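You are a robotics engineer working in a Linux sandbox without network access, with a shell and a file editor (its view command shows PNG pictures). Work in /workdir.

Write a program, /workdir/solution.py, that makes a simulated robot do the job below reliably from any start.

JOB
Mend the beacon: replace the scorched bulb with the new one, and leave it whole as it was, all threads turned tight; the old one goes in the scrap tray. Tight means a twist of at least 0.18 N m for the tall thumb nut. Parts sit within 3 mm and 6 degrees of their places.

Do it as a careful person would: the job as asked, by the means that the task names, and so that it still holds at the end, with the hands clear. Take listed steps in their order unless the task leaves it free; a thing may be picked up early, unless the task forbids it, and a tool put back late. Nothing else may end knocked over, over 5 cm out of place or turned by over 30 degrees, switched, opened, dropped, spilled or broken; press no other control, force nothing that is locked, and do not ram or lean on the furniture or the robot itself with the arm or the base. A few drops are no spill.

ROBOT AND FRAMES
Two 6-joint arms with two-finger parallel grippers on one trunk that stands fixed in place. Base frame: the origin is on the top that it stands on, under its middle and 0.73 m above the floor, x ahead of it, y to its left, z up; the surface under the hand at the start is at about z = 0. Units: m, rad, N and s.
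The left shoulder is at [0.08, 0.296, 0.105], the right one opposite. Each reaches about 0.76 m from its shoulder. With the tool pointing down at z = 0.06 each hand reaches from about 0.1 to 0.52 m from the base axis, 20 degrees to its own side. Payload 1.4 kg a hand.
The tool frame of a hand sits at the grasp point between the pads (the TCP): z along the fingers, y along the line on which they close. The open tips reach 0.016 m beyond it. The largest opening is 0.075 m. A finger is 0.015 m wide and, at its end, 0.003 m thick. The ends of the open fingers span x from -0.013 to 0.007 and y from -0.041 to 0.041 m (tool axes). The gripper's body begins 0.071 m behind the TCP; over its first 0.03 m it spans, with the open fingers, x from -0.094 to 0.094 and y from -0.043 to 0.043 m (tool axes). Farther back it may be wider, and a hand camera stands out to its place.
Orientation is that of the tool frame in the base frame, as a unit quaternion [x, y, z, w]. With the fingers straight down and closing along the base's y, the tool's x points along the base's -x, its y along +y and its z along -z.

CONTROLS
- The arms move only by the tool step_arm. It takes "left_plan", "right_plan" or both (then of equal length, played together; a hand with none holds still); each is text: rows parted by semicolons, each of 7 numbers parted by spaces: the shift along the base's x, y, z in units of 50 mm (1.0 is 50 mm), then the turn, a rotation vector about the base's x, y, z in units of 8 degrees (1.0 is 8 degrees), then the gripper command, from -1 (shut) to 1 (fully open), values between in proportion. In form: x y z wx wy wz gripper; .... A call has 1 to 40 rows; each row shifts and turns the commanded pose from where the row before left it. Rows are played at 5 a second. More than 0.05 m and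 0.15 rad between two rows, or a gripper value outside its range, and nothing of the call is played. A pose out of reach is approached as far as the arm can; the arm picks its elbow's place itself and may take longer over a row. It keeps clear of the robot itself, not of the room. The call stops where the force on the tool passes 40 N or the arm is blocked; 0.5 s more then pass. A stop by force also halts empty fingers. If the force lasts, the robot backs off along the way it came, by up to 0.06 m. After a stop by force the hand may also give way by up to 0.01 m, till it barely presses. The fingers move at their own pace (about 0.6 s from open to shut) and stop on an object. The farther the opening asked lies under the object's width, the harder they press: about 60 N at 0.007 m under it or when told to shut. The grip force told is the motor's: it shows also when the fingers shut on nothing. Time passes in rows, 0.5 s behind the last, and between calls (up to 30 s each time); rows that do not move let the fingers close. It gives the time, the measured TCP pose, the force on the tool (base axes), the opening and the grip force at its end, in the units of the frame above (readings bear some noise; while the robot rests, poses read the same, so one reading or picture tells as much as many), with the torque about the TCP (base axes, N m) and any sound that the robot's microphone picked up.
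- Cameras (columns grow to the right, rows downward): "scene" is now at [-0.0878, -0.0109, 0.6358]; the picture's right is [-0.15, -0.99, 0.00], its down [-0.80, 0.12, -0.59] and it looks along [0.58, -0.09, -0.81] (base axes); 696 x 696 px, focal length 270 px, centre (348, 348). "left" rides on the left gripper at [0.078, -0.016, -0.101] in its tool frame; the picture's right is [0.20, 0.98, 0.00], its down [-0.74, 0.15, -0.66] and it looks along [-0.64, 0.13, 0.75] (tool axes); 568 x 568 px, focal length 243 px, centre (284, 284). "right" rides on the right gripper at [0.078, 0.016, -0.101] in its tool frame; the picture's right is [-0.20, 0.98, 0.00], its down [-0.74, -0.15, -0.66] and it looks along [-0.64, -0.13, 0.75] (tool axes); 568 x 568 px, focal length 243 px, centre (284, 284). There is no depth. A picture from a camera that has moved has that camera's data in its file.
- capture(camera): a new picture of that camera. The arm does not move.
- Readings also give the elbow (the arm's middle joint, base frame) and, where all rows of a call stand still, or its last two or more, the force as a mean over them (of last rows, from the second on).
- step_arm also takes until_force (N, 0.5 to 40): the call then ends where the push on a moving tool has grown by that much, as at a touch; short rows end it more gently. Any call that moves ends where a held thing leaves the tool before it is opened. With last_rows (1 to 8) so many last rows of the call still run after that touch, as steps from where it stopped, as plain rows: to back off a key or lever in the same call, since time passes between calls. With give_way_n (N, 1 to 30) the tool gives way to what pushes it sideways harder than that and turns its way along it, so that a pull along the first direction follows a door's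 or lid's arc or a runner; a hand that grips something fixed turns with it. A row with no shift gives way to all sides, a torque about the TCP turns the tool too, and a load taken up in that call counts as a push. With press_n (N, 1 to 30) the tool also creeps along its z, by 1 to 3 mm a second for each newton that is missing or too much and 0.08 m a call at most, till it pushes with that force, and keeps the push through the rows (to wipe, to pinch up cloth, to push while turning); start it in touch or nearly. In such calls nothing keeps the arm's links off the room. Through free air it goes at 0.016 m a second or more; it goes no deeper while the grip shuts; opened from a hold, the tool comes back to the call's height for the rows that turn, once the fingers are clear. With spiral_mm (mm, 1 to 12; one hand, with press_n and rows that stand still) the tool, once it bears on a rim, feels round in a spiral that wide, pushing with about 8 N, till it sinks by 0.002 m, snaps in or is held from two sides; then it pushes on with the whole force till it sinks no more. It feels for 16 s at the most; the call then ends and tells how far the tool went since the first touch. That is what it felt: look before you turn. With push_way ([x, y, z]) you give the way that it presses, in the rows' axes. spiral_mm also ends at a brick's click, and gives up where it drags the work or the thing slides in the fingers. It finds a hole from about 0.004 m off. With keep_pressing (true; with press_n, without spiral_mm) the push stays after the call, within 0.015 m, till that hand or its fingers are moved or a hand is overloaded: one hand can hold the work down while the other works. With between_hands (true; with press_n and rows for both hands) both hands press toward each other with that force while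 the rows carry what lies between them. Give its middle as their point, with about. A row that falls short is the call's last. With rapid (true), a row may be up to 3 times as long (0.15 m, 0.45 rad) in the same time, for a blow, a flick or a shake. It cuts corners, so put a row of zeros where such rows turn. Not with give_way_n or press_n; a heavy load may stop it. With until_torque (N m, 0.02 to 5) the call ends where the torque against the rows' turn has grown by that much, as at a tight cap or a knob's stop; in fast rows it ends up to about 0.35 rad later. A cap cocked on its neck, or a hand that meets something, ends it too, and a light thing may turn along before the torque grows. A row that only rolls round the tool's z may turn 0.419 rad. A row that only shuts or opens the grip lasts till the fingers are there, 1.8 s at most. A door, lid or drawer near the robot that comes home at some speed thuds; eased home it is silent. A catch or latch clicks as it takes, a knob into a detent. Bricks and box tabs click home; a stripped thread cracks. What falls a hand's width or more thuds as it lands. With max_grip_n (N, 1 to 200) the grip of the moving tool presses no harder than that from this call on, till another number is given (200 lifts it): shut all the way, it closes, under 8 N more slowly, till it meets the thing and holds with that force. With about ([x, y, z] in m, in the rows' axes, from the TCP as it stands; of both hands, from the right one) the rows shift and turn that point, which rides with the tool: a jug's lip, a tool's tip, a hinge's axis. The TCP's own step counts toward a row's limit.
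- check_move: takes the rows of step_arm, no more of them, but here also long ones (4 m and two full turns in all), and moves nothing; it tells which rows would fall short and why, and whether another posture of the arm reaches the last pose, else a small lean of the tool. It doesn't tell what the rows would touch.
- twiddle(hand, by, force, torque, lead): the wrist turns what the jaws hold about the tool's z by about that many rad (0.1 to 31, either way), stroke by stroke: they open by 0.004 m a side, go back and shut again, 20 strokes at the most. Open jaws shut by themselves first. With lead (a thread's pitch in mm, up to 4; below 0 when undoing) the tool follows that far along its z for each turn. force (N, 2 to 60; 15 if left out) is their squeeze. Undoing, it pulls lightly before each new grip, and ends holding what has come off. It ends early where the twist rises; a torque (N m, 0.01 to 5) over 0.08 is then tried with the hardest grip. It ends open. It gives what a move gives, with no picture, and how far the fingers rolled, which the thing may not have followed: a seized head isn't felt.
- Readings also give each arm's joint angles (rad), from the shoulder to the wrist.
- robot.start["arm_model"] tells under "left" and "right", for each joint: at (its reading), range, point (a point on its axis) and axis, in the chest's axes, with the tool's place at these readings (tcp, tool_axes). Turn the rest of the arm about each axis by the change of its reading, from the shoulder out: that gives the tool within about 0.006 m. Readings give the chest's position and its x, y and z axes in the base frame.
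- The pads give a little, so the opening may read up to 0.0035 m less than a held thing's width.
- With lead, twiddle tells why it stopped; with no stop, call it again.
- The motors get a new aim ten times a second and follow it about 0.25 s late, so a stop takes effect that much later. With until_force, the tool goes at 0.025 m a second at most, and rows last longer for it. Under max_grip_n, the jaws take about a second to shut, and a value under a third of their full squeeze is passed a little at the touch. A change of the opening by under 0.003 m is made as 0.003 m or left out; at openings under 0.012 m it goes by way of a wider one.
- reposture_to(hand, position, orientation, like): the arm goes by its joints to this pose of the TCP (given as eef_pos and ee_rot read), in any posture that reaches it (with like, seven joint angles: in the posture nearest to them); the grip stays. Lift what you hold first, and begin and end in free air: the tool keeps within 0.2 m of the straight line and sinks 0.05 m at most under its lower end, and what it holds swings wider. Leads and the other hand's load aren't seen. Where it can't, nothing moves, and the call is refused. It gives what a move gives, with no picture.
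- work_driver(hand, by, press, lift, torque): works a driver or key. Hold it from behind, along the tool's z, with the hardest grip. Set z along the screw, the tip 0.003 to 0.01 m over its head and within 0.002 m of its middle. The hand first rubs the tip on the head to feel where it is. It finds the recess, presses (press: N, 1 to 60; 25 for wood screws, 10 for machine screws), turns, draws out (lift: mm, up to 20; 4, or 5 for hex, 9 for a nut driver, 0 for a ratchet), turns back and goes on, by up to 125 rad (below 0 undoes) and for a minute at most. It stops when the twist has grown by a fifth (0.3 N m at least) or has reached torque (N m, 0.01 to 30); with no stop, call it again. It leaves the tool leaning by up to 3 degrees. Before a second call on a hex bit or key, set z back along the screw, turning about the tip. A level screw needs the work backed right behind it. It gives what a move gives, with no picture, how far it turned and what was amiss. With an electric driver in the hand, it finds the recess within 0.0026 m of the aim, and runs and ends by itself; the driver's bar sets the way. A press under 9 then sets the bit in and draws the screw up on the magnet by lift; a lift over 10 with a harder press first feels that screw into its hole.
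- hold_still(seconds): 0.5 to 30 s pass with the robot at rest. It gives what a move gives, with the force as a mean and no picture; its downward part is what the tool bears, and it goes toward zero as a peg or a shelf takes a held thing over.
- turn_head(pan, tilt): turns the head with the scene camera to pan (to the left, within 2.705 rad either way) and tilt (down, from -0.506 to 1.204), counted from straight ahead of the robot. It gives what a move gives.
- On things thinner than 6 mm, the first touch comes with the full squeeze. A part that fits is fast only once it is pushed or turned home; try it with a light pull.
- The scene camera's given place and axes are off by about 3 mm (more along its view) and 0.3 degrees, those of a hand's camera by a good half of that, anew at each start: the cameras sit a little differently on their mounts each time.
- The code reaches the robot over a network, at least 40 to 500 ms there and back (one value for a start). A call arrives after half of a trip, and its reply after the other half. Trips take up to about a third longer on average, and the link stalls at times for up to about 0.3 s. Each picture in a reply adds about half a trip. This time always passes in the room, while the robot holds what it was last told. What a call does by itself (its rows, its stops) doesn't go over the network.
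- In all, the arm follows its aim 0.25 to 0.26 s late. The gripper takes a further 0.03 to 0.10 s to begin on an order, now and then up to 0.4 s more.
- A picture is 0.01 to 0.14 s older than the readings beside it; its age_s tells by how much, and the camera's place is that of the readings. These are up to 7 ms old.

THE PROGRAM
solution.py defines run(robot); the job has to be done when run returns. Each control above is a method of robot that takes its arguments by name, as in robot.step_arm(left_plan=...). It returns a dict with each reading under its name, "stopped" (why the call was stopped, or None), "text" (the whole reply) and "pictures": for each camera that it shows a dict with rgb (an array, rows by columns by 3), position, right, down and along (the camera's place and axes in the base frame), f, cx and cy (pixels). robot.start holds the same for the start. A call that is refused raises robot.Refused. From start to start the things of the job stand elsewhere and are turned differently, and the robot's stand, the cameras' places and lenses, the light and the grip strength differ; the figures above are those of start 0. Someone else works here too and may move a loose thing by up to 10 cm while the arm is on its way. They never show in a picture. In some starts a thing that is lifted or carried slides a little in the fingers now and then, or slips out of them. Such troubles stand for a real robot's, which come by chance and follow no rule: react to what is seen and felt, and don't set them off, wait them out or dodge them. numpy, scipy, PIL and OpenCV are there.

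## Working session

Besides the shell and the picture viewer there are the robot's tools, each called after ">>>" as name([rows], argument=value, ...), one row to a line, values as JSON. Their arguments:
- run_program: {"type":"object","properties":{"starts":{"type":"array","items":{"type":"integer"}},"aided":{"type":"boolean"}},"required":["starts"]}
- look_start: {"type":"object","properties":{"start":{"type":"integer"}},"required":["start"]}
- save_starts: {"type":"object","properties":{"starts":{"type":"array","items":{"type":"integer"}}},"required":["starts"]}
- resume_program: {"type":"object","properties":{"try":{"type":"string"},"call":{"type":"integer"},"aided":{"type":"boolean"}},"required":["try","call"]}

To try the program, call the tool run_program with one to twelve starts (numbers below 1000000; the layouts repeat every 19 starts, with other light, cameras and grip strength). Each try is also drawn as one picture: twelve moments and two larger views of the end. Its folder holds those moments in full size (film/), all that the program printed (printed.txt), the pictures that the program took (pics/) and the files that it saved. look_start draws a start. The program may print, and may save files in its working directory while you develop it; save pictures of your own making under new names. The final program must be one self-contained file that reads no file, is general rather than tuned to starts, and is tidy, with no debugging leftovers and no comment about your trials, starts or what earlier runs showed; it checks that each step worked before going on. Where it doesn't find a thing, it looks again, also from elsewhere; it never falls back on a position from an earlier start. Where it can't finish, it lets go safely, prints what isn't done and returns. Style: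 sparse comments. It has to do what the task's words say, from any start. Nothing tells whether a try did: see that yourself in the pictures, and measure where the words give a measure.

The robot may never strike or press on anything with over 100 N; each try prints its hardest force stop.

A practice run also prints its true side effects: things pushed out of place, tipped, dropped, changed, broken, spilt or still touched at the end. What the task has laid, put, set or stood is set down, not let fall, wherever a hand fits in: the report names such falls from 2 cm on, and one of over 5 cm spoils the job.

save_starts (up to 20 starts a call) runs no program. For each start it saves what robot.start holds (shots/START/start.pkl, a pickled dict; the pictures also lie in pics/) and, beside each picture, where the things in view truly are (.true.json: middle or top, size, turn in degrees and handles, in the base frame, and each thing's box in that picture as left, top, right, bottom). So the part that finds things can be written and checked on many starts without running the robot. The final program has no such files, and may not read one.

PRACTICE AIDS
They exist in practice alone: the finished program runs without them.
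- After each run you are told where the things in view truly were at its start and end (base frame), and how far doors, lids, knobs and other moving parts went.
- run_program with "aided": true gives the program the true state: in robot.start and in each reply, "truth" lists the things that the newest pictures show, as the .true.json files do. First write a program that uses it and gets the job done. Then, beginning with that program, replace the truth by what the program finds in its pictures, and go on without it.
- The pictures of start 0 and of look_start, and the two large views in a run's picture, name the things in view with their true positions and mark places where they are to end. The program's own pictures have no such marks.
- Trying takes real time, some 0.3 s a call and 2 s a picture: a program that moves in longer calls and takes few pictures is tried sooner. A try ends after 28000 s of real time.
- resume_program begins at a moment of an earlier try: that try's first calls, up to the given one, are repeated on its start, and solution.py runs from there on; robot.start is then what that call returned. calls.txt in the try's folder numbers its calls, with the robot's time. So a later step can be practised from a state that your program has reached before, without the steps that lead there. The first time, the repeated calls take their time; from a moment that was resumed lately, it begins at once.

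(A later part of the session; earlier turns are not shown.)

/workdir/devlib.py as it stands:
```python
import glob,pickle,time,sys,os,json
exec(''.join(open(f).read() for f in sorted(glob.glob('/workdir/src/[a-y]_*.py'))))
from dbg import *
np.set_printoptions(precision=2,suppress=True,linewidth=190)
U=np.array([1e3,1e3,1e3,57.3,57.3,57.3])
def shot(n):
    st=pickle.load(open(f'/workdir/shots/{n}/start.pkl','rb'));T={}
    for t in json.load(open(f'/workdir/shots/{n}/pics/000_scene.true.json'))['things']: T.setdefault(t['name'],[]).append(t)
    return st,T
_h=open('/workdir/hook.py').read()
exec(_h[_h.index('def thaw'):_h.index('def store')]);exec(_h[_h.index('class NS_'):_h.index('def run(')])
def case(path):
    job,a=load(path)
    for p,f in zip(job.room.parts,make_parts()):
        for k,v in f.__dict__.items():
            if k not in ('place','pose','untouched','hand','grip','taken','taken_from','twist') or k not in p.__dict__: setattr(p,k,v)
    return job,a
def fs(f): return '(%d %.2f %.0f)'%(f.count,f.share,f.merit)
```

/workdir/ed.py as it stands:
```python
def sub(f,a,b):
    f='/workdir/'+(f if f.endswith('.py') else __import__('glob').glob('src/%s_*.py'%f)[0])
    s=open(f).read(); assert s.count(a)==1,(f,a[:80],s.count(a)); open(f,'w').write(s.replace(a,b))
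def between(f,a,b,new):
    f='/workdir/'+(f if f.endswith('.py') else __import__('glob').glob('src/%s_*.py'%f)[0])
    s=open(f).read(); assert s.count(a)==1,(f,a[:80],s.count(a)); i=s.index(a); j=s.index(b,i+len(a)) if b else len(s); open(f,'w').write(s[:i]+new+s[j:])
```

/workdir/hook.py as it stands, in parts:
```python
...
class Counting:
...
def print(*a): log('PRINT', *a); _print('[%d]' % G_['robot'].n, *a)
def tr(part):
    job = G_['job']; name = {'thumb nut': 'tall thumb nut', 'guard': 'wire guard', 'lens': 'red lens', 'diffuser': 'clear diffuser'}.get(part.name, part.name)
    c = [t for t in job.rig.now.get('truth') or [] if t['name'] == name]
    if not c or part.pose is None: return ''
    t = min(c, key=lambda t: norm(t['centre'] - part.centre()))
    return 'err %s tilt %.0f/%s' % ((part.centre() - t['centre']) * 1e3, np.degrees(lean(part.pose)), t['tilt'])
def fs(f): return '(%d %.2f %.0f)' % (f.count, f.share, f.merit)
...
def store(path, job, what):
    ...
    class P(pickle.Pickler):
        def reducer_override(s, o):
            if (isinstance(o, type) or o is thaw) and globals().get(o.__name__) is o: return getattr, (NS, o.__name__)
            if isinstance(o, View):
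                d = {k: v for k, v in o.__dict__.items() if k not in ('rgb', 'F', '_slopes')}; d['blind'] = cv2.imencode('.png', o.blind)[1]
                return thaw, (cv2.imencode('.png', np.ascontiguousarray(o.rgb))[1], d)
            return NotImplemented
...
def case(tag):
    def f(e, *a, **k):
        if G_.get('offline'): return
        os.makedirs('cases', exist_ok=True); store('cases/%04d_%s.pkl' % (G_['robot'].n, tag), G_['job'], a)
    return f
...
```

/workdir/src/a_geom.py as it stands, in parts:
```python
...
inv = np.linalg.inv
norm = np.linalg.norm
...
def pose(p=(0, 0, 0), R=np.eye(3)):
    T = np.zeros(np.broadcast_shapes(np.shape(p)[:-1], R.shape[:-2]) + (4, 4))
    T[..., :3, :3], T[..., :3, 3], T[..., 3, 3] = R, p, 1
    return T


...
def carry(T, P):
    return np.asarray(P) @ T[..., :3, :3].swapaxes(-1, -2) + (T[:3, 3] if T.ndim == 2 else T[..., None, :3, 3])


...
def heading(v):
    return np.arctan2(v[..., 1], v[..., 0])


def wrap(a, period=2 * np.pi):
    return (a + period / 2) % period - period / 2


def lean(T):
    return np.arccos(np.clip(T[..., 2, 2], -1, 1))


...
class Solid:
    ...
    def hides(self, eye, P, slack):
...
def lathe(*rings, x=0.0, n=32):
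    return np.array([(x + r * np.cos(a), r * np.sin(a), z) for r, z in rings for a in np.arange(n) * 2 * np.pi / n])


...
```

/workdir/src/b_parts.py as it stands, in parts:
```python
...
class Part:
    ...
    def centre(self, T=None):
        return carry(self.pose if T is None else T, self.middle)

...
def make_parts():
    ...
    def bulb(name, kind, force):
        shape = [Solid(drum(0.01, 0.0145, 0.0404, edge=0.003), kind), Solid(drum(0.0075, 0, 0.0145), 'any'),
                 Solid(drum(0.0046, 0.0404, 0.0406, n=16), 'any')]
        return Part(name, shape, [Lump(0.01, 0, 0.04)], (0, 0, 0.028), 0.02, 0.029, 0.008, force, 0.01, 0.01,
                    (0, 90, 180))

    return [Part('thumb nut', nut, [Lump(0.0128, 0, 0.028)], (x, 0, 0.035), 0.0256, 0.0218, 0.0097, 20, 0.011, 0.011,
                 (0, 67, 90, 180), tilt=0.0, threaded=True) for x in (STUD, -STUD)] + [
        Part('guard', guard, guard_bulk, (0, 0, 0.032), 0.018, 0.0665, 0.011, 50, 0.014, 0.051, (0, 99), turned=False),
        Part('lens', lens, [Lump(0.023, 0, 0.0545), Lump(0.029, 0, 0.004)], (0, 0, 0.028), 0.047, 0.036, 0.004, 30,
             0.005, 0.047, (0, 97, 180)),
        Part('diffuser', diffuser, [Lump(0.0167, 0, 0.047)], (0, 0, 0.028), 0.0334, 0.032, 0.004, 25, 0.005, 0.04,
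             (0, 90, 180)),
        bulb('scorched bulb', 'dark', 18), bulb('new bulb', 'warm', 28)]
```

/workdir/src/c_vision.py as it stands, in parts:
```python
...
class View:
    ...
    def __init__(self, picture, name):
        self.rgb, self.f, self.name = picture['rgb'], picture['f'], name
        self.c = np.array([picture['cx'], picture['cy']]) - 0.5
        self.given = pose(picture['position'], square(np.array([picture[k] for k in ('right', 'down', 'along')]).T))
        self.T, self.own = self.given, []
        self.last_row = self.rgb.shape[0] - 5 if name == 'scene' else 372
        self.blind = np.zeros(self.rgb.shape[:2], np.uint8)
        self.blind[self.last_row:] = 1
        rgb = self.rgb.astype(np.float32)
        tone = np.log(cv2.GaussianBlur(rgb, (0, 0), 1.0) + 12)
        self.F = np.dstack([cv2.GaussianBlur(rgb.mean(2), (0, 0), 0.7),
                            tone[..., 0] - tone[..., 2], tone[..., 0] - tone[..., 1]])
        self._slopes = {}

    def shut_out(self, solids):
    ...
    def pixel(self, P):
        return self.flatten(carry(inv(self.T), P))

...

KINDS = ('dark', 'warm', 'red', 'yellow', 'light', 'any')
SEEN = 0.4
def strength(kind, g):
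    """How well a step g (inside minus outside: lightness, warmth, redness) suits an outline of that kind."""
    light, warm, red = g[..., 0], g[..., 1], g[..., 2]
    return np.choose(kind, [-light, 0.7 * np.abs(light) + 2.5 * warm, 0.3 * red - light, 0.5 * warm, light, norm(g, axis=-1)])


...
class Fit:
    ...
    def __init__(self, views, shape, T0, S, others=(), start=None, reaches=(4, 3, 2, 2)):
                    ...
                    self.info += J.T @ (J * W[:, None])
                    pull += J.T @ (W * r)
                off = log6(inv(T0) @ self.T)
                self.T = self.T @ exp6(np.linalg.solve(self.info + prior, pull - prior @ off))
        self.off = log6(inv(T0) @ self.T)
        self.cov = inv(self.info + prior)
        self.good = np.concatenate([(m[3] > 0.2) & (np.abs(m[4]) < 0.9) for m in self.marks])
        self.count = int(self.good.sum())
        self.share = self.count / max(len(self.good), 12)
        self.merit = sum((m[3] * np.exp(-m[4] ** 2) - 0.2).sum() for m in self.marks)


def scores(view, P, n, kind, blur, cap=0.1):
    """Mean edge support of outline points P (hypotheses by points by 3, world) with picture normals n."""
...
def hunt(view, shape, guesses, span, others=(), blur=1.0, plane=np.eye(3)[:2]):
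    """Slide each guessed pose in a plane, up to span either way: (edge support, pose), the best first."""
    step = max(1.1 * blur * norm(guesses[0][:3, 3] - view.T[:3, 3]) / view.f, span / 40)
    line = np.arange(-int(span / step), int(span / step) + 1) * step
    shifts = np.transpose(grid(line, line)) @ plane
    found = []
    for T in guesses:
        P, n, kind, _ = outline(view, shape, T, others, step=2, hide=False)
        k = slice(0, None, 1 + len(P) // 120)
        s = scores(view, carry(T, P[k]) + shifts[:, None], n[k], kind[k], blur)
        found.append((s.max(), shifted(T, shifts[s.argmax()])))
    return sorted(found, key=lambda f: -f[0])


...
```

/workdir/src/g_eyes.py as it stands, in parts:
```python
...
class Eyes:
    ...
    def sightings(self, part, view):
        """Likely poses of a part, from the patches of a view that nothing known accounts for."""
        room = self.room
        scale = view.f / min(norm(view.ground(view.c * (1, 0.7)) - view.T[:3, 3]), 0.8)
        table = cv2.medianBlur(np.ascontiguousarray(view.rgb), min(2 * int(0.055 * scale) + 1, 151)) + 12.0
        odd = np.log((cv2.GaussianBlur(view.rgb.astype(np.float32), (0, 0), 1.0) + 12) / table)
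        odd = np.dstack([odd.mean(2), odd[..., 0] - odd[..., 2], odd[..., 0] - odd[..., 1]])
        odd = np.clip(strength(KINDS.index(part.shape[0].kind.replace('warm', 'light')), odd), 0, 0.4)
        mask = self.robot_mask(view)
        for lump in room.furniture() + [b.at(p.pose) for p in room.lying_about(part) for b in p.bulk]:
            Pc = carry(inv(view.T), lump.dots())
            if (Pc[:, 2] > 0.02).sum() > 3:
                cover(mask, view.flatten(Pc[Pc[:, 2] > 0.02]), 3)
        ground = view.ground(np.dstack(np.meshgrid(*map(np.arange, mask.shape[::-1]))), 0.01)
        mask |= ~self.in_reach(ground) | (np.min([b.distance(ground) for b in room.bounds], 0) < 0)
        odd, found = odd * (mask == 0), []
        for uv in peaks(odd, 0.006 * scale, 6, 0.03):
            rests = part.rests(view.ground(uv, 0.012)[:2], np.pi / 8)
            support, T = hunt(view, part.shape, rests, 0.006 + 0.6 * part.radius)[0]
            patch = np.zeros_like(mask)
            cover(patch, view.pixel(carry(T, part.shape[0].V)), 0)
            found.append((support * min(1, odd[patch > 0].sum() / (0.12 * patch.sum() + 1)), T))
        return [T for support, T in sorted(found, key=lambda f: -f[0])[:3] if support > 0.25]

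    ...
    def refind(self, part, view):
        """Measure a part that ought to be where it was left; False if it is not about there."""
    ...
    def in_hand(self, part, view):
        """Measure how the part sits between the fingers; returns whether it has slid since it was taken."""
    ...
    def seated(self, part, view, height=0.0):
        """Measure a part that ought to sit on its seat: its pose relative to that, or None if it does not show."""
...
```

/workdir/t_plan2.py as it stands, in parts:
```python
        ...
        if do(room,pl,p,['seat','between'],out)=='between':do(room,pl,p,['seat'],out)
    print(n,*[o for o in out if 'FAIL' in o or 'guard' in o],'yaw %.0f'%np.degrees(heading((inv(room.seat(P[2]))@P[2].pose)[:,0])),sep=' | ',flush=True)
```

View /workdir/v/m.png

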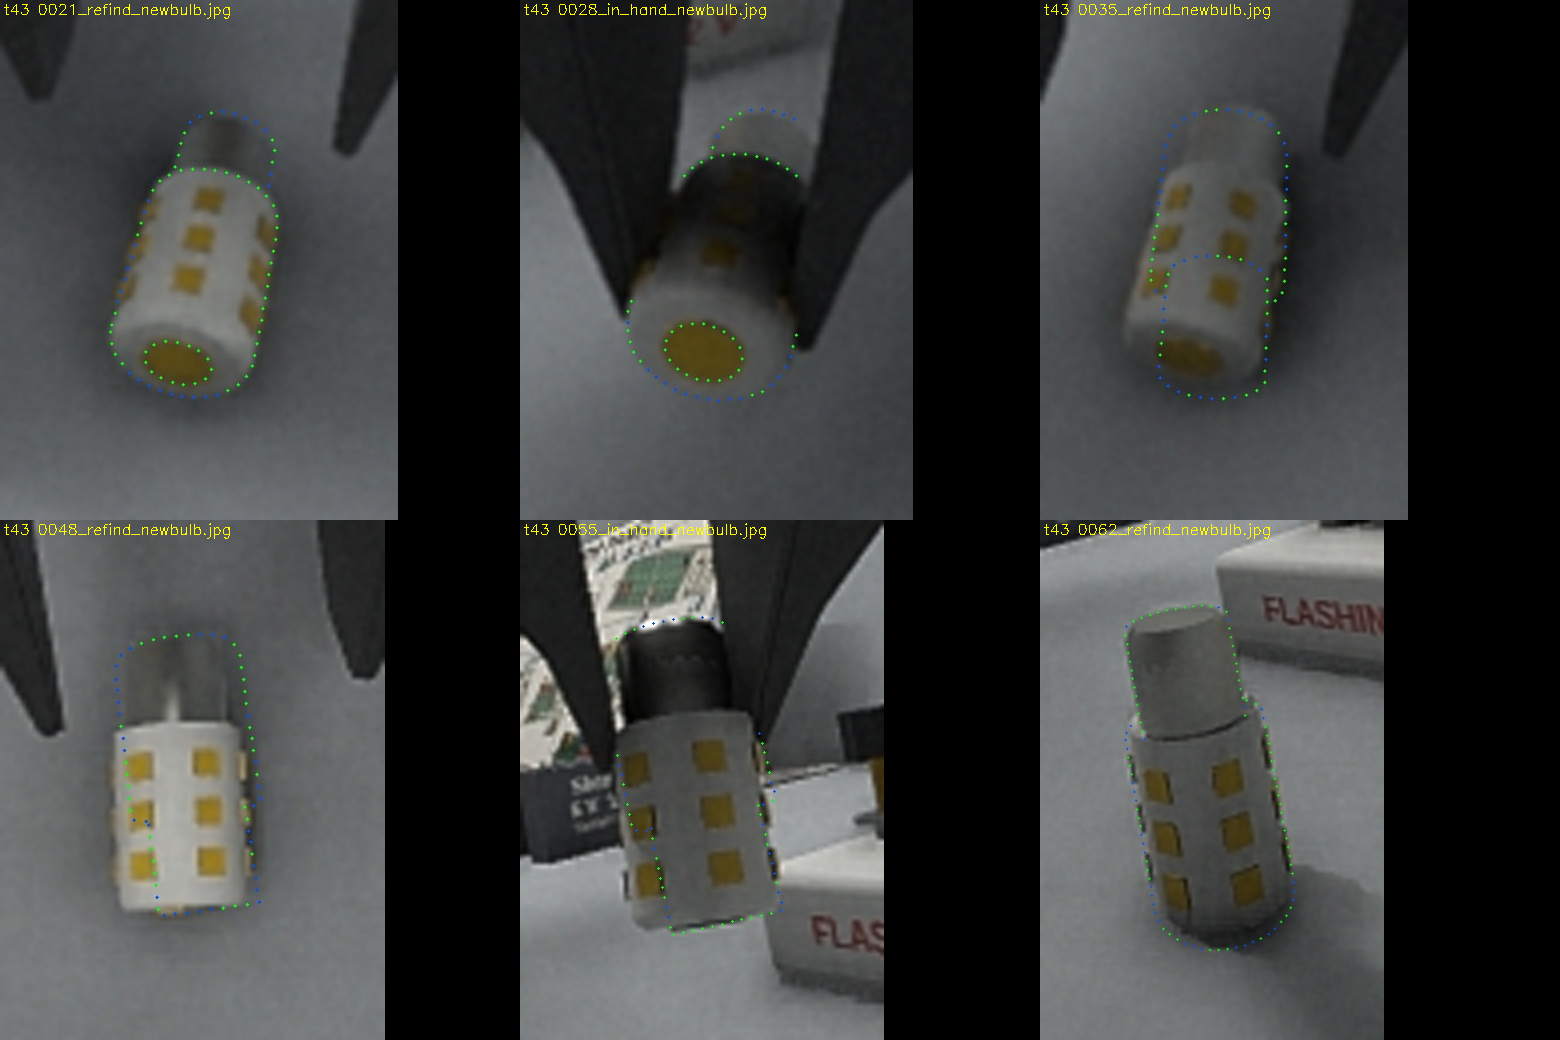

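```bash
cd /workdir; f(){ grep -v 'beacon .* True' runs/024_start$1/trace.txt | awk -F'[][ ]' -v a=$2 -v b=$3 '$2>=a && $2<=b' | grep -v 'jaws\|relax\|anchor' | cut -c1-180; }; echo 28; f 28 18 60; f 28 147 209; echo 42; f 42 25 90
```

```text
28
[18 40] confirm new bulb True table err [-0.8 -0.6 -0.7] tilt 89/90
[19 43] travel left (0.196,0.079,0.189 h-58 t29)
[19 43] travel right home
[22 53] travel left (0.252,0.045,0.164 h-110 t17)
[24 57] travel left (0.204,0.013,0.155 h-7 t17)
[26 62] travel left (0.202,0.069,0.124 h-58 t40)
[28 66] travel left (0.128,0.171,0.065 h-111 t-27)
[31 72]    refind new bulb (59 0.88 34) (60 0.88 35)  off [ 1.1  0.5 -0.4  0.   0.6 -0. ] True err [ 0.5 -0.7 -0.2] tilt 89/90
[33 78]    creep () [-0.6  1.  -0.1 -0.1 -0.   0.2] [-1.3, 2.2, 0.5]
[34 82]    creep () [ 0.5  1.1 -0.1  0.2  0.2 -0.2] [0.1, 2.3, 0.7]
[36 86] travel left (0.119,-0.012,0.082 h-79 t52)
[38 90]    in_hand new bulb (36 0.57 24) (55 0.73 34) WIDE off [-0.8  0.1 -0.1 -0.   2.3  0. ] True err [ 0.  -1.6  1.6] tilt 34/11
[38 90] PRINT bring the new bulb to the table: no good way to put down the new bulb
[40 97] travel left (0.121,-0.028,0.070 h-79 t-4)
[42 100]    in_hand new bulb (52 0.69 25) (50 0.66 28)  off [ 0.5 -0.4  0.3 -0.1 -0.3 -0. ] False err [ 0.4 -2.9  0.2] tilt 89/67
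[45 107]    creep (2.5,) [-0.2 -1.   3.3 -0.3 -0.2 -0. ] [-0.1, -4.4, 5.8]
[49 112]    refind new bulb (46 0.62 20) (52 0.70 31) WIDE off [ 0.   1.1  0.8  0.5 -0.2 -0. ] True err [-1.1 -1.4  0.9] tilt 91/90
[49 112] travel right (0.122,-0.034,0.068 h103 t13)
[49 112] travel left home
[53 131]    refind new bulb (55 0.65 34) (68 0.80 41)  off [ 0.1 -0.5  0.7 -0.1 -2.2 -0. ] True err [-1.6 -2.2  0.5] tilt 90/90
[55 137]    creep () [-0.4 -0.   0.   0.   0.1 -0.1] [-1.3, -3.0, -1.3]
[56 141]    creep () [-0.7 -0.7 -1.4 -0.2  0.1  0. ] [-0.4, 1.6, -0.2]
[58 145] travel right (0.118,0.050,0.068 h81 t4)
[60 148]    in_hand new bulb (45 0.69 29) (51 0.77 33)  off [-0.3 -0.6 -0.2 -0.1  0.5  0. ] False err [-1.2 -1.2 -0.5] tilt 82/82
[147 487]    refind thumb nut (62 1.00 44) (62 1.00 44)  off [ 0.2 -0.4  0.3  0.  -0.1 -0. ] True err [-0.  -1.4  0.3] tilt 0/0
[147 487] == 4 take off the guard
[147 487] travel left (0.241,0.011,0.172 h-120 t14)
[152 501]    creep () [ 0.2  0.5  2.5 -0.1  0.1  0. ] [-0.4, 1.6, -1.3]
[153 506]    creep () [-0.2  0.   2.5 -0.   0.  -0.1] [1.4, -2.0, 0.9]
[155 510]    ! stopped in row 9 (left hand): the held thing left the tool; the commanded pose is now the measured one
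[155 510] PRINT bring the guard to the table: the left hand was stopped: stopped in row 9 (left hand): the held thing left the tool; the commanded pose is now the measured one
[159 514]    sightings right [[0.222, -0.06, 0.026]]
[159 514] travel right (0.222,-0.073,0.110 h90 t9)
[159 514] travel left home
[162 548] confirm guard False lost err [-0.2 -5.4 17.8] tilt 0/6
[162 548]    sightings right [[0.418, -0.213, 0.035]]
[162 548] travel right (0.410,-0.222,0.119 h48 t9)
[164 581]    beacon right False (14 1.00 11) [-0.9  0.7  0.5  0.1  0.1 -0. ]
[164 581] confirm guard False lost err [-0.2 -5.4 17.8] tilt 0/6
[164 581]    sightings right [[0.222, 0.082, 0.035], [0.232, -0.056, 0.026]]
[164 581] travel right (0.225,0.070,0.119 h101 t9)
[166 614] confirm guard False lost err [-0.2 -5.4 17.8] tilt 0/6
[166 614]    sightings right [[0.23, -0.065, 0.026]]
[166 614]    sightings left []
[166 614]    sightings left []
[166 614]    sightings left [[0.42, -0.222, 0.035]]
[166 614]    sightings left [[0.271, 0.102, 0.026], [0.304, 0.109, 0.026], [0.296, 0.043, 0.026]]
[166 614] travel right (0.274,0.077,0.107 h97 t17)
[168 646] travel right (0.259,0.081,0.110 h27 t9)
[170 654] confirm guard False lost err [-0.2 -5.4 17.8] tilt 0/6
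[170 654] travel left (0.292,0.110,0.110 h-4 t9)
[170 654] travel right home
[173 665] travel left (0.290,0.135,0.110 h-72 t9)
[175 672] confirm guard False lost err [-0.2 -5.4 17.8] tilt 0/6
[175 672] travel left (0.279,0.047,0.139 h-13 t9)
[177 676] travel left (0.279,0.037,0.140 h-86 t9)
[179 684] confirm guard False lost err [-0.2 -5.4 17.8] tilt 0/6
[179 684] travel left home
[181 689]    sightings scene [[0.516, -0.118, 0.026]]
[181 689] travel right (0.485,-0.163,0.091 h56 t40)
[183 699]    beacon right False (0 0.00 0) [0. 0. 0. 0. 0. 0.]
[183 699] confirm guard False lost err [-0.2 -5.4 17.8] tilt 0/6
[183 699] travel right (0.214,-0.036,0.162 h60 t17)
[185 709]    sightings right [[0.233, -0.058, 0.026]]
[185 709] travel right (0.230,-0.007,0.147 h60 t9)
[187 736] travel right (0.241,-0.016,0.157 h94 t17)
[189 745] travel right (0.216,-0.001,0.158 h26 t17)
[191 752] confirm guard True perch err [-0.3 -3.1  1. ] tilt 3/6
[191 752] travel left (0.238,0.015,0.181 h-80 t17)
[191 752] travel right home
[195 764]    refind guard (199 0.88 125) (205 0.90 132)  off [ 1.1  0.4 -1.7  0.4 -2.8 -1.7] True err [-0.2 -2.5 -0.8] tilt 6/6
[197 772]    creep () [ 0.1  0.8 -1.2  0.2  0.2 -0. ] [0.6, -1.5, 1.7]
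[198 777]    creep () [-0.1  0.1  0.1  0.2 -0.1 -0.1] [0.4, -1.4, 0.3]
[200 784]    creep () [-1.1  0.9 -1.2  0.4  0.3  0. ] [1.6, -1.7, 1.0]
[200 784] travel left (0.116,-0.118,0.125 h-30 t16)
[202 786]    in_hand guard (232 0.74 139) (239 0.75 143)  off [ 0.1  0.1  0.2 -0.  -0.   0.2] False err [-0.7 -2.3 -0.6] tilt 2/2
[205 797]    creep (2.5,) [-0.9  2.5 -2.6  0.8  0.3 -0.1] [0.9, -6.5, 4.1]
[209 802]    refind guard (212 0.70 136) (214 0.70 136)  off [-0.9  0.1 -0.8 -0.1 -0.1  0.4] True err [ 0.3 -1.1 -1.4] tilt 0/0
[209 802] == 5 take off the lens
[209 802] travel right (0.239,0.009,0.127 h-20 t14)
[209 802] travel left home
42
[26 56] travel left (0.152,0.132,0.145 h-61 t17)
[28 59] travel left (0.091,0.052,0.067 h-109 t14)
[31 64]    refind new bulb (59 0.69 38) (65 0.77 43)  off [ 2.2 -0.1  0.8 -0.2  0.4  0. ] True err [ 1.4 -0.4  0.6] tilt 92/90
[33 71]    creep () [-0.1 -0.7 -0.1 -0.   0.1  0.1] [0.2, 1.6, 0.0]
[34 75]    creep () [ 0.5 -1.4  2.1 -0.4 -0.   0.3] [-1.1, 4.7, 0.8]
[36 79] travel left (0.149,-0.040,0.069 h-180 t4)
[38 82]    in_hand new bulb (55 0.81 34) (59 0.88 39)  off [ 0.1 -0.3 -0.3 -0.2 -0.1 -0. ] False err [ 2.1 -1.3  0.4] tilt 82/80
[41 90]    creep (2.5,) [-0.7  1.   0.8  0.2  0.3  0.1] [-0.4, 0.0, 3.8]
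[45 94]    refind new bulb (11 0.15 -7) (61 0.81 39) WIDE off [-0.1  0.4  0.6 -0.9 -0.2 -0. ] True err [ 2.4 -1.1  0.7] tilt 89/90
[45 94] travel right (0.155,-0.046,0.067 h-0 t-21)
[45 94] travel left home
[49 109]    refind new bulb (48 0.72 28) (48 0.72 28)  off [ 0.1 -0.3 -1.8 -0.1 -0.   0. ] True err [ 0.6 -1.   0.3] tilt 89/90
[51 115]    creep () [ 0.1 -1.6 -0.5 -0.1  0.1  0.1] [-0.7, -0.2, -0.1]
[52 119]    creep () [-0.1 -0.3 -0.8 -0.3 -0.1 -0. ] [-1.2, -2.0, -0.2]
[54 122] travel right (0.255,-0.046,0.082 h52 t56)
[56 126]    in_hand new bulb (41 0.64 21) (39 0.61 23)  off [ 0.2  0.7  1.1  0.  -0.1  0. ] False err [ 0.8 -2.   0.7] tilt 13/14
[59 133]    creep (2.5,) [-1.9 -1.  -0.3 -0.2  0.2  0. ] [0.2, 1.3, 4.3]
[63 138]    refind new bulb (35 0.35 9) (56 0.56 28) WIDE off [-1.1 -0.9 -1.   0.  -0.2  0. ] True err [-0.9 -3.1  1.3] tilt 180/0
[63 138] PRINT bring the new bulb to the table: no hand can take the new bulb
[67 150]    sightings right [[0.09, 0.041, 0.01], [0.092, 0.035, 0.02], [0.094, 0.05, 0.01]]
[67 150] travel right (0.097,0.029,0.094 h119 t9)
[69 154] confirm new bulb False lost err [-0.9 -3.1  1.3] tilt 180/0
[69 154]    sightings right [[0.091, 0.049, 0.02], [0.09, 0.047, 0.02], [0.516, 0.036, 0.01]]
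[69 154] travel left (0.475,0.033,0.085 h4 t29)
[69 154] travel right home
[72 166]    beacon left False (0 0.00 0) [-0.  0.  0.  0.  0.  0.]
[72 166] confirm new bulb False lost err [-0.9 -3.1  1.3] tilt 180/0
[72 166]    sightings right [[0.09, 0.04, 0.01], [0.156, 0.195, 0.01]]
[72 166] travel left (0.139,0.199,0.124 h-13 t9)
[74 173] confirm new bulb False lost err [-0.9 -3.1  1.3] tilt 180/0
[74 173]    sightings right [[0.088, 0.042, 0.01], [0.092, 0.041, 0.01], [0.091, 0.041, 0.01]]
[74 173]    sightings left [[0.087, 0.042, 0.01], [0.044, -0.152, 0.01]]
[74 173] travel left (0.025,-0.136,0.091 h-41 t17)
[76 180]    beacon left False (31 0.82 18) [ 0.5 -0.2 -0.  -0.  -0.  -0.1]
[76 180] confirm new bulb False lost err [-0.9 -3.1  1.3] tilt 180/0
[76 180]    sightings left [[0.091, 0.044, 0.01], [0.151, -0.311, 0.01]]
[76 180] confirm new bulb False lost err [-0.9 -3.1  1.3] tilt 180/0
[76 180]    sightings left [[0.087, 0.042, 0.01], [0.291, 0.038, 0.01], [0.242, 0.141, 0.01]]
[76 180] travel left (0.279,0.041,0.094 h-14 t9)
[78 188] confirm new bulb False lost err [-0.9 -3.1  1.3] tilt 180/0
[78 188] travel left (0.230,0.143,0.094 h-7 t9)
[80 194] confirm new bulb False lost err [-0.9 -3.1  1.3] tilt 180/0
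[80 194]    sightings left [[0.087, 0.045, 0.01], [0.109, -0.217, 0.01], [0.285, 0.018, 0.01]]
[80 194] travel left (0.104,-0.163,0.075 h-85 t40)
[82 200]    beacon left False (0 0.00 0) [-0.  0. -0.  0.  0. -0.]
[82 200] confirm new bulb False lost err [-0.9 -3.1  1.3] tilt 180/0
[82 200] travel left (0.273,0.022,0.094 h-17 t9)
[84 205] confirm new bulb False lost err [-0.9 -3.1  1.3] tilt 180/0
[84 205] travel left home
[86 213]    sightings scene [[0.26, -0.044, 0.02]]
[86 213] travel right (0.260,-0.057,0.104 h86 t9)
[88 218] travel right (0.243,-0.048,0.105 h18 t9)
[90 222] confirm new bulb True table err [ 0.1 -2.8  0.4] tilt 1/0
[90 222] == 2 take off the thumb nut
[90 222] travel left (0.209,0.059,0.097 h-135 t-0)
[90 222] travel right home
```

```bash
cd /workdir; f(){ grep -v 'beacon .* True' runs/024_start$1/trace.txt | awk -F'[][ ]' -v a=$2 -v b=$3 '$2>=a && $2<=b' | grep -v 'jaws\|relax' | cut -c1-220; }; echo 48; f 48 20 45; f 48 229 266;  f 48 338 362; echo 46; f 46 271 325
```

```text
48
[22 53] travel right (0.224,0.003,0.169 h7 t9)
[24 57] travel right (0.250,-0.012,0.159 h111 t9)
[26 62] travel right (0.216,-0.040,0.137 h59 t29)
[28 65] travel right (0.135,-0.064,0.066 h115 t-21)
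[29 69]    anchor right [ 4.3  1.9  3.4  3.8  0.5 -4.4]
[31 70]    anchor right [ 4.4  1.9  3.4  3.9  0.5 -4.4]
[32 71] PRINT bring the new bulb to the table: the right hand fell short
[35 76]    anchor right [ 0.8 -0.5 -3.6 -0.5 -0.2 -0. ]
[36 77] travel left (0.135,-0.066,0.066 h-65 t11)
[36 77] travel right home
[40 93]    refind new bulb (19 0.22 -3) (61 0.70 38) WIDE off [-0.9  0.1  0.6 -0.3  1.9 -0. ] True err [ 5.7 -2.1 -0.2] tilt 89/90
[42 99]    creep () [-0.3  0.7 -1.   0.3 -0.1  0.3] [0.1, -3.6, 0.9]
[43 103]    creep () [-0.8  0.6 -1.7  0.4  0.   0. ] [-1.3, 6.3, -1.6]
[45 107] travel left (0.118,-0.050,0.068 h-81 t4)
[229 656]    seated new bulb (58 0.63 35) (42 0.44 16)  off [-0.2  0.   0.4 -0.1  0.2 -0. ] [-0.2  0.   0.4 -0.1  0.2 -0. ] err [ 2.7 -2.   0.3] tilt 0/0
[229 656] == 9 fit the diffuser
[229 656] travel left (0.117,0.103,0.082 h-63 t14)
[232 661]    refind diffuser (0 0.00 -33) (19 0.24 -1)  off [-0.  -0.1 -0.  -0.   0.  -0. ] False err [-49.4  -9.5   0.1] tilt 0/0
[232 661] PRINT bring the diffuser to the seat: the diffuser is no longer there
[235 669]    anchor left [-1.2  0.1 -1.   0.1  0.2 -0. ]
[236 670]    sightings left [[0.267, -0.17, 0.017], [0.206, -0.092, 0.017], [0.054, -0.112, 0.017]]
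[236 670] travel right (0.262,-0.182,0.101 h67 t9)
[236 670] travel left home
[239 679] confirm diffuser False lost err [-49.4  -9.5   0.1] tilt 0/0
[239 679] travel right (0.206,-0.105,0.101 h89 t9)
[241 682] confirm diffuser False lost err [-49.4  -9.5   0.1] tilt 0/0
[241 682] travel right (0.062,-0.122,0.101 h126 t9)
[243 687] confirm diffuser False lost err [-49.4  -9.5   0.1] tilt 0/0
[243 687] travel right home
[245 693]    sightings scene [[0.553, -0.304, 0.017], [0.288, -0.186, 0.017], [0.17, 0.108, 0.023]]
[245 693] travel right (0.460,-0.303,0.128 h-0 t40)
[247 698]    beacon right False (0 0.00 0) [ 0.  0.  0. -0.  0.  0.]
[247 698] travel right (0.459,-0.252,0.158 h-15 t40)
[249 701]    beacon right False (0 0.00 0) [ 0.  0. -0.  0.  0.  0.]
[249 701] confirm diffuser True table err [ 407.4 -388.5   -7.4] tilt 90/0
[249 701] PRINT bring the diffuser to the seat: no hand can take the diffuser
[251 704]    anchor right [-0.5 -0.5 -0.   0.  -0.  -0.1]
[252 704] travel right home
[254 707]    sightings scene [[0.546, -0.3, 0.023], [0.291, -0.186, 0.017], [0.17, 0.109, 0.023]]
[254 707] travel right (0.453,-0.300,0.134 h-0 t40)
[256 711]    beacon right False (0 0.00 0) [ 0.  0. -0. -0.  0. -0.]
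[256 711] confirm diffuser False lost err [ 407.4 -388.5   -7.4] tilt 90/0
[256 711] travel right (0.285,-0.197,0.101 h61 t9)
[258 715] confirm diffuser False lost err [ 407.4 -388.5   -7.4] tilt 90/0
[258 715] travel right (0.174,0.097,0.107 h109 t9)
[260 721] travel right (0.159,0.102,0.108 h41 t9)
[262 726] confirm diffuser True table err [ 2.  -2.1 -0.1] tilt 0/0
[262 726] travel left (0.168,0.111,0.081 h-54 t14)
[262 726] travel right home
[266 737]    refind diffuser (122 0.73 73) (122 0.73 73)  off [-0.3 -0.3  0.5 -0.3 -0.   0. ] True err [ 1.9 -1.8  0.4] tilt 0/0
[338 916]    seated guard (166 0.72 103) (167 0.71 102)  off [-0.7 -0.6  0.  -0.1 -0.3 -0.3] [-0.7 -0.6  0.  -0.1 -0.3 -0.3] err [ 3.9 -2.7  0.3] tilt 0/0
[338 916] == 12 fit and tighten a thumb nut
[338 916] travel right (0.119,-0.062,0.077 h-166 t0)
[338 916] travel left home
[340 927]    anchor right [ 5.6 -2.   4.2  0.5  0.4 -3.1]
[342 929]    anchor right [ 5.4 -1.9  4.2  0.6  0.5 -2.9]
[345 931]    refind thumb nut (59 0.97 42) (60 0.98 42)  off [-0.9  0.2  0.1  0.   0.   0. ] True err [ 1.7 -2.2  0.6] tilt 0/0
[346 931]    ! right hand would fall short: row 1 (row 1: the arm would meet the robot's body; short by 0.017 m and 0.017 rad; no clear posture reaches the last pose from here; it does with the tool turned by [0.262, 0.0
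[346 931] PRINT bring the thumb nut to the seat: the right arm would come too near the robot
[349 941]    anchor right [-0.1 -0.9 -1.6 -0.2  0.1  0. ]
[350 942] travel right (0.120,-0.062,0.077 h114 t0)
[353 946]    refind thumb nut (59 0.95 40) (59 0.95 40)  off [0.3 0.5 0.3 0.  0.1 0. ] True err [ 1.4 -2.7  0.9] tilt 0/0
[354 946]    ! right hand would fall short: row 1 (row 1: the arm would meet the robot's body; short by 0.008 m and 0.0 rad; no clear posture reaches the last pose from here; it does with the tool turned by [-0.244, 0.10
[354 946] PRINT bring the thumb nut to the seat: the right arm would come too near the robot
[357 957]    anchor right [ 0.5 -0.8 -2.6 -0.2  0.1  0.1]
[358 958] travel right (0.119,-0.063,0.077 h94 t-0)
[361 961]    refind thumb nut (62 1.00 42) (62 1.00 42)  off [-0.6 -0.7  0.2  0.1 -0.1  0. ] True err [ 1.9 -1.9  1.1] tilt 0/0
46
[271 770]    seated guard (159 0.73 79) (148 0.68 77)  off [-0.6 -0.4 -0.   0.  -0.3 -0.3] [-0.6 -0.4 -0.   0.  -0.3 -0.3] err [ 3.4 -0.9  0.3] tilt 0/0
[271 770] == 12 fit and tighten a thumb nut
[271 770] travel right (0.121,0.059,0.077 h127 t7)
[271 770] travel left home
[275 784]    refind thumb nut (58 0.92 39) (60 0.92 41)  off [-0.3 -0.4  0.5  0.1  0.   0. ] True err [ 1.6 -0.3  0.8] tilt 0/0
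[277 792]    creep () [ 0.3 -0.9  0.2  0.  -0.1  0. ] [0.5, 2.7, 1.1]
[278 796]    creep () [ 1.2 -1.9 -1.9 -0.2  0.   0. ] [-0.6, -2.6, 0.3]
[279 799] PRINT bring the thumb nut to the seat: the grip on the thumb nut reads 0.0000 m
[282 805]    anchor right [-1.  -1.1 -3.4 -0.4  0.1  0.2]
[283 806]    sightings left [[0.326, 0.203, 0.014], [0.326, 0.203, 0.014], [0.332, 0.222, 0.013]]
[283 806] travel left (0.314,0.200,0.098 h14 t9)
[283 806] travel right home
[286 815] confirm thumb nut False lost err [-47.4  73.7   0.8] tilt 0/0
[286 815] travel left (0.320,0.218,0.097 h18 t9)
[288 820]    beacon left False (0 0.00 0) [ 0.  0.  0.  0. -0. -0.]
[288 820] confirm thumb nut False lost err [-47.4  73.7   0.8] tilt 0/0
[288 820]    sightings left [[0.233, -0.112, 0.013], [0.048, -0.03, 0.011]]
[288 820] travel left (0.222,-0.105,0.097 h-33 t9)
[290 830] confirm thumb nut False lost err [-47.4  73.7   0.8] tilt 0/0
[290 830] travel right (0.073,-0.063,0.086 h127 t29)
[290 830] travel left home
[293 842]    beacon right False (29 0.85 17) [-2.8 -1.4  1.3 -0.1  0.4  0.3]
[293 842] confirm thumb nut False lost err [-47.4  73.7   0.8] tilt 0/0
[293 842]    sightings left [[0.315, 0.196, 0.013], [0.195, 0.024, 0.011]]
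[293 842] travel left (0.184,0.030,0.095 h-30 t9)
[293 842] travel right home
[296 856] confirm thumb nut False lost err [-47.4  73.7   0.8] tilt 0/0
[296 856]    sightings left [[0.284, -0.16, 0.011], [0.307, 0.031, 0.013]]
[296 856] travel left (0.267,-0.142,0.093 h-47 t17)
[298 863] confirm thumb nut False lost err [-47.4  73.7   0.8] tilt 0/0
[298 863] travel left (0.295,0.030,0.097 h4 t9)
[300 868] confirm thumb nut False lost err [-47.4  73.7   0.8] tilt 0/0
[300 868]    sightings right [[0.121, 0.059, 0.014], [0.121, 0.06, 0.014], [0.121, 0.06, 0.014]]
[300 868] travel left (0.111,0.067,0.098 h-41 t9)
[302 875]    beacon left False (41 0.62 28) [ 0.   0.2  0.1  0.1  0.  -0.1]
[302 875] confirm thumb nut False lost err [-47.4  73.7   0.8] tilt 0/0
[302 875]    sightings right []
[302 875]    sightings right [[0.121, 0.06, 0.014], [0.119, -0.019, 0.014], [0.279, 0.226, 0.013]]
[302 875] travel left (0.110,-0.010,0.098 h-45 t9)
[304 882] confirm thumb nut False lost err [-47.4  73.7   0.8] tilt 0/0
[304 882] travel left (0.266,0.223,0.097 h16 t9)
[306 888] confirm thumb nut False lost err [-47.4  73.7   0.8] tilt 0/0
[306 888]    sightings right [[0.121, 0.061, 0.014], [0.117, 0.005, 0.014], [0.116, 0.005, 0.014]]
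[306 888] travel left (0.108,0.013,0.098 h-45 t9)
[308 898] confirm thumb nut False lost err [-47.4  73.7   0.8] tilt 0/0
[308 898] travel left home
[310 905]    sightings scene [[0.169, -0.014, 0.014], [0.526, -0.231, 0.011]]
[310 905] travel left (0.159,-0.006,0.098 h-36 t9)
[312 910] travel right (0.159,-0.022,0.099 h35 t9)
[312 910] travel left home
[315 922] confirm thumb nut True table err [ 0.5 -0.5  1.3] tilt 0/0
[315 922] travel right (0.170,-0.015,0.078 h167 t7)
[318 930]    refind thumb nut (61 0.97 41) (62 0.98 42)  off [-1.1 -1.4 -0.4  0.1  0.1 -0. ] True err [ 2.3 -0.5  0.9] tilt 0/0
[320 938]    creep () [-0.9 -0.5 -0.8 -0.2 -0.1  0.2] [0.4, -1.1, 0.5]
[321 942]    creep () [-1.2 -0.2 -0.3 -0.2 -0.1 -0. ] [-1.8, -5.5, -2.0]
[323 947] travel right (0.242,0.073,0.093 h110 t7)
[325 950]    in_hand thumb nut (67 0.92 44) (68 0.93 44)  off [-0.4 -0.2 -0.4 -0.  -0.   0. ] False err [ 2.3 -0.4  0.6] tilt 1/0
```

```bash
cd /workdir; cat > t_bulb.py <<'EOF'
from devlib import *
def truth(job,p):
    name={'thumb nut': 'tall thumb nut', 'guard': 'wire guard', 'lens': 'red lens', 'diffuser': 'clear diffuser'}.get(p.name,p.name)
    c=[t for t in job.rig.now.get('truth') or [] if t['name']==name]
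    return min(c,key=lambda t:norm(t['centre']-p.centre())) if c else None
for f in sorted(sum((glob.glob(a) for a in sys.argv[1:]),[])):
    job,a=case(f);e=job.eyes;p=a[0]
    if p.name!='new bulb': continue
    r=e.in_hand(*a) if 'in_hand' in f else e.seated(*a) is not None if 'seated' in f else e.refind(*a)
    t=truth(job,p)
    sp=' '.join('%.2f'%np.squeeze(speckle(a[1],p.shape,x.T)) for x in e.last[:2]) if 'speckle' in globals() else ''
    print(f[5:].replace('cases/','').replace('.pkl','').replace('_start',' '),*[fs(x) for x in e.last[:2]],sp,'WIDE' if e.last[2] is not e.last[0] else '',r,
      t and ('tilt %.0f/%.0f'%(np.degrees(lean(p.pose)),t['tilt']), 'yaw %.0f'%np.degrees(wrap(heading(p.pose[:3,2])-np.radians(t['yaw']))) if 30<t['tilt']<150 else '', ((p.centre()-t['centre'])*1e3).round(1).tolist()),flush=True)
EOF
cat > /tmp/e2.py <<'EOF'
import sys; sys.path.insert(0,'/workdir')
from ed import *
sub('c','''        self._slopes = {}
''','''        warm = np.ascontiguousarray(self.F[..., 1])
        self.specks = np.clip(cv2.morphologyEx(warm, cv2.MORPH_TOPHAT, np.ones((31, 31))) / 0.6 - 0.2, 0, 1)
        self._slopes = {}
''')
sub('c','''KINDS = ('dark', 'warm', 'red', 'yellow', 'light', 'any')''','''KINDS = ('dark', 'warm', 'bulb', 'red', 'yellow', 'light', 'any')''')
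sub('c','''    return np.choose(kind, [-light, 0.7 * np.abs(light) + 2.5 * warm, 0.3 * red - light, 0.5 * warm, light, norm(g, axis=-1)])
''','''    creamy = 0.7 * np.abs(light) + 2.5 * warm
    return np.choose(kind, [-light, creamy, creamy, 0.3 * red - light, 0.5 * warm, light, norm(g, axis=-1)])


def speckle(view, shape, T, shifts=np.zeros((1, 3))):
    """How well the yellow chips in a view bear out a pose of the new bulb, from 0 to 1; 1 for other shapes."""
    if shape[0].kind != 'bulb':
        return np.ones(len(shifts))
    eye = carry(inv(T), view.T[:3, 3])
    bare = BULB_FOOT[~shape[0].hides(eye, 2 * BULB_FOOT - eye, 0.0)]

    def yellow(P):
        uv = view.pixel(carry(T, P) + shifts[:, None])
        return map_coordinates(view.specks, [uv[..., 1], uv[..., 0]], order=0).sum(1) / max(len(P), 8)

    return np.clip((yellow(BULB_CHIPS) - yellow(bare)) / 0.15, 0, 1)
''')
sub('c','''        self.share = self.count / max(len(self.good), 12)
        self.merit = sum((m[3] * np.exp(-m[4] ** 2) - 0.2).sum() for m in self.marks)
''','''        likeness = 0.3 + 0.7 * speckle(views[0], shape, self.T)[0]
        self.share = likeness * self.count / max(len(self.good), 12)
        self.merit = sum((likeness * m[3] * np.exp(-m[4] ** 2) - 0.2).sum() for m in self.marks)
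''')
sub('c','''        s = scores(view, carry(T, P[k]) + shifts[:, None], n[k], kind[k], blur)
''','''        s = scores(view, carry(T, P[k]) + shifts[:, None], n[k], kind[k], blur)
        s *= 0.3 + 0.7 * speckle(view, shape, T, shifts)
''')
sub('b',"bulb('new bulb', 'warm', 28)","bulb('new bulb', 'bulb', 28)")
sub('b','''EASEL =''','''BULB_CHIPS = lathe((0.0095, 0.0204), (0.0095, 0.027), (0.0095, 0.0338), n=21)
BULB_FOOT = lathe((0.005, 0.003), (0.005, 0.007), (0.005, 0.011), n=9)

EASEL =''')
sub('g',".replace('warm', 'light')",".replace('bulb', 'light')")
sub('hook.py',"if k not in ('rgb', 'F', '_slopes')","if k not in ('rgb', 'F', '_slopes', 'specks')")
EOF
export OMP_NUM_THREADS=1; python t_bulb.py 'runs/024*/cases/*refind.pkl' > /tmp/b0.txt 2>&1; python /tmp/e2.py; python t_bulb.py 'runs/024*/cases/*refind.pkl' > /tmp/b1.txt 2>&1; paste -d'\n' /tmp/b0.txt /tmp/b1.txt | cut -c1-150 | awk 'NR%2==1{a=$0} NR%2==0{ if (a ~ /WIDE/ || $0 ~ /WIDE|False/) print a "\n" $0 "\n"}' | tr -d "'" | head -100; awk '{print $10}' /tmp/b1.txt | sort -n | tr '\n' ' '
```

```text
024 28/0049_refind (46 0.62 20) (52 0.70 31)  WIDE True (tilt 91/90, yaw -68, [-1.1, -1.4, 0.9])
024 28/0049_refind (46 0.50 14) (51 0.69 31) 0.73 1.00 WIDE True (tilt 90/90, yaw -68, [-1.1, -1.4, 0.8])

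024 28/0067_refind (17 0.23 -0) (49 0.66 27)  WIDE True (tilt 89/90, yaw -89, [-1.1, -1.6, 0.0])
024 28/0067_refind (17 0.13 -6) (49 0.66 27) 0.39 1.00 WIDE True (tilt 89/90, yaw -89, [-1.1, -1.6, 0.0])

024 28/0267_refind (22 0.27 6) (64 0.74 38)  WIDE True (tilt 1/0, , [-0.2, -1.9, -0.2])
024 28/0267_refind (22 0.22 2) (64 0.74 38) 0.76 1.00 WIDE True (tilt 1/0, , [-0.2, -1.9, -0.2])

024 38/0035_refind (57 0.57 27) (76 0.75 38)  WIDE True (tilt 0/0, , [0.8, -2.2, 0.9])
024 38/0035_refind (57 0.57 27) (76 0.75 38) 1.00 1.00 WIDE True (tilt 0/0, , [0.8, -2.2, 0.9])

024 38/0175_refind (19 0.23 2) (60 0.71 39)  WIDE True (tilt 1/0, , [0.2, 1.4, 0.2])
024 38/0175_refind (19 0.15 -5) (60 0.71 39) 0.51 1.00 WIDE True (tilt 1/0, , [0.2, 1.4, 0.2])

024 42/0045_refind (11 0.15 -7) (61 0.81 39)  WIDE True (tilt 89/90, yaw 90, [2.4, -1.1, 0.7])
024 42/0045_refind (11 0.15 -7) (61 0.81 39) 1.00 1.00 WIDE True (tilt 89/90, yaw 90, [2.4, -1.1, 0.7])

024 42/0063_refind (35 0.35 9) (56 0.56 28)  WIDE True (tilt 180/0, , [-0.9, -3.1, 1.3])
024 42/0063_refind (35 0.35 9) (26 0.33 7) 1.00 1.00  False (tilt 0/0, , [3.1, 1.0, 0.3])

024 43/0035_refind (20 0.28 1) (38 0.48 16)  WIDE True (tilt 90/90, yaw 99, [-4.5, -1.7, 0.3])
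024 43/0035_refind (20 0.28 1) (32 0.44 14) 1.00 1.00 WIDE True (tilt 89/90, yaw -93, [-3.2, -3.5, -0.3])

024 43/0048_refind (33 0.51 13) (36 0.60 19)   True (tilt 90/90, yaw 95, [-2.8, -1.5, 0.1])
024 43/0048_refind (33 0.15 -5) (36 0.60 19) 0.00 1.00 WIDE True (tilt 1/90, yaw 139, [-6.0, 5.0, 10.2])

024 43/0062_refind (40 0.40 17) (72 0.69 41)  WIDE True (tilt 179/180, , [-4.4, -2.8, 1.2])
024 43/0062_refind (40 0.12 -9) (72 0.69 41) 0.00 1.00 WIDE True (tilt 179/180, , [-4.4, -2.8, 1.2])

024 48/0040_refind (19 0.22 -3) (61 0.70 38)  WIDE True (tilt 89/90, yaw 2, [5.7, -2.1, -0.2])
024 48/0040_refind (19 0.15 -7) (61 0.70 38) 0.57 1.00 WIDE True (tilt 89/90, yaw 2, [5.7, -2.1, -0.2])

024 48/0054_refind (8 0.11 -8) (46 0.65 31)  WIDE True (tilt 89/90, yaw 90, [4.1, -1.8, 0.4])
024 48/0054_refind (8 0.09 -9) (52 0.71 32) 0.77 1.00 WIDE True (tilt 89/90, yaw 90, [3.9, -1.8, 0.4])

024 48/0206_refind (14 0.17 -6) (55 0.68 32)  WIDE True (tilt 0/0, , [1.2, -1.7, 0.1])
024 48/0206_refind (14 0.16 -6) (55 0.68 32) 0.93 1.00 WIDE True (tilt 0/0, , [1.2, -1.7, 0.1])

024 49/0021_refind (37 0.51 19) (52 0.72 31)  WIDE True (tilt 89/90, yaw 2, [0.8, 1.9, 1.7])
024 49/0021_refind (37 0.51 19) (52 0.72 31) 1.00 1.00 WIDE True (tilt 89/90, yaw 2, [0.8, 1.9, 1.7])

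024 52/0175_refind (23 0.28 3) (70 0.82 45)  WIDE True (tilt 0/0, , [2.4, 0.3, 0.7])
024 52/0175_refind (23 0.17 -5) (70 0.82 45) 0.42 1.00 WIDE True (tilt 0/0, , [2.4, 0.3, 0.7])

1.00 1.00 1.00 1.00 1.00 1.00 1.00 1.00 1.00 1.00 1.00 1.00 1.00 1.00 1.00 1.00 1.00 1.00 1.00 1.00 1.00 1.00 1.00 1.00 1.00 1.00 1.00 1.00 1.00 1.00 1.00 1.00 1.00 1.00 1.00 1.00 1.00 1.00 1.00 1.00 1.00 1.00 1.00 1.00 1.00 1.00 1.00 1.00 1.00 1.00 
```

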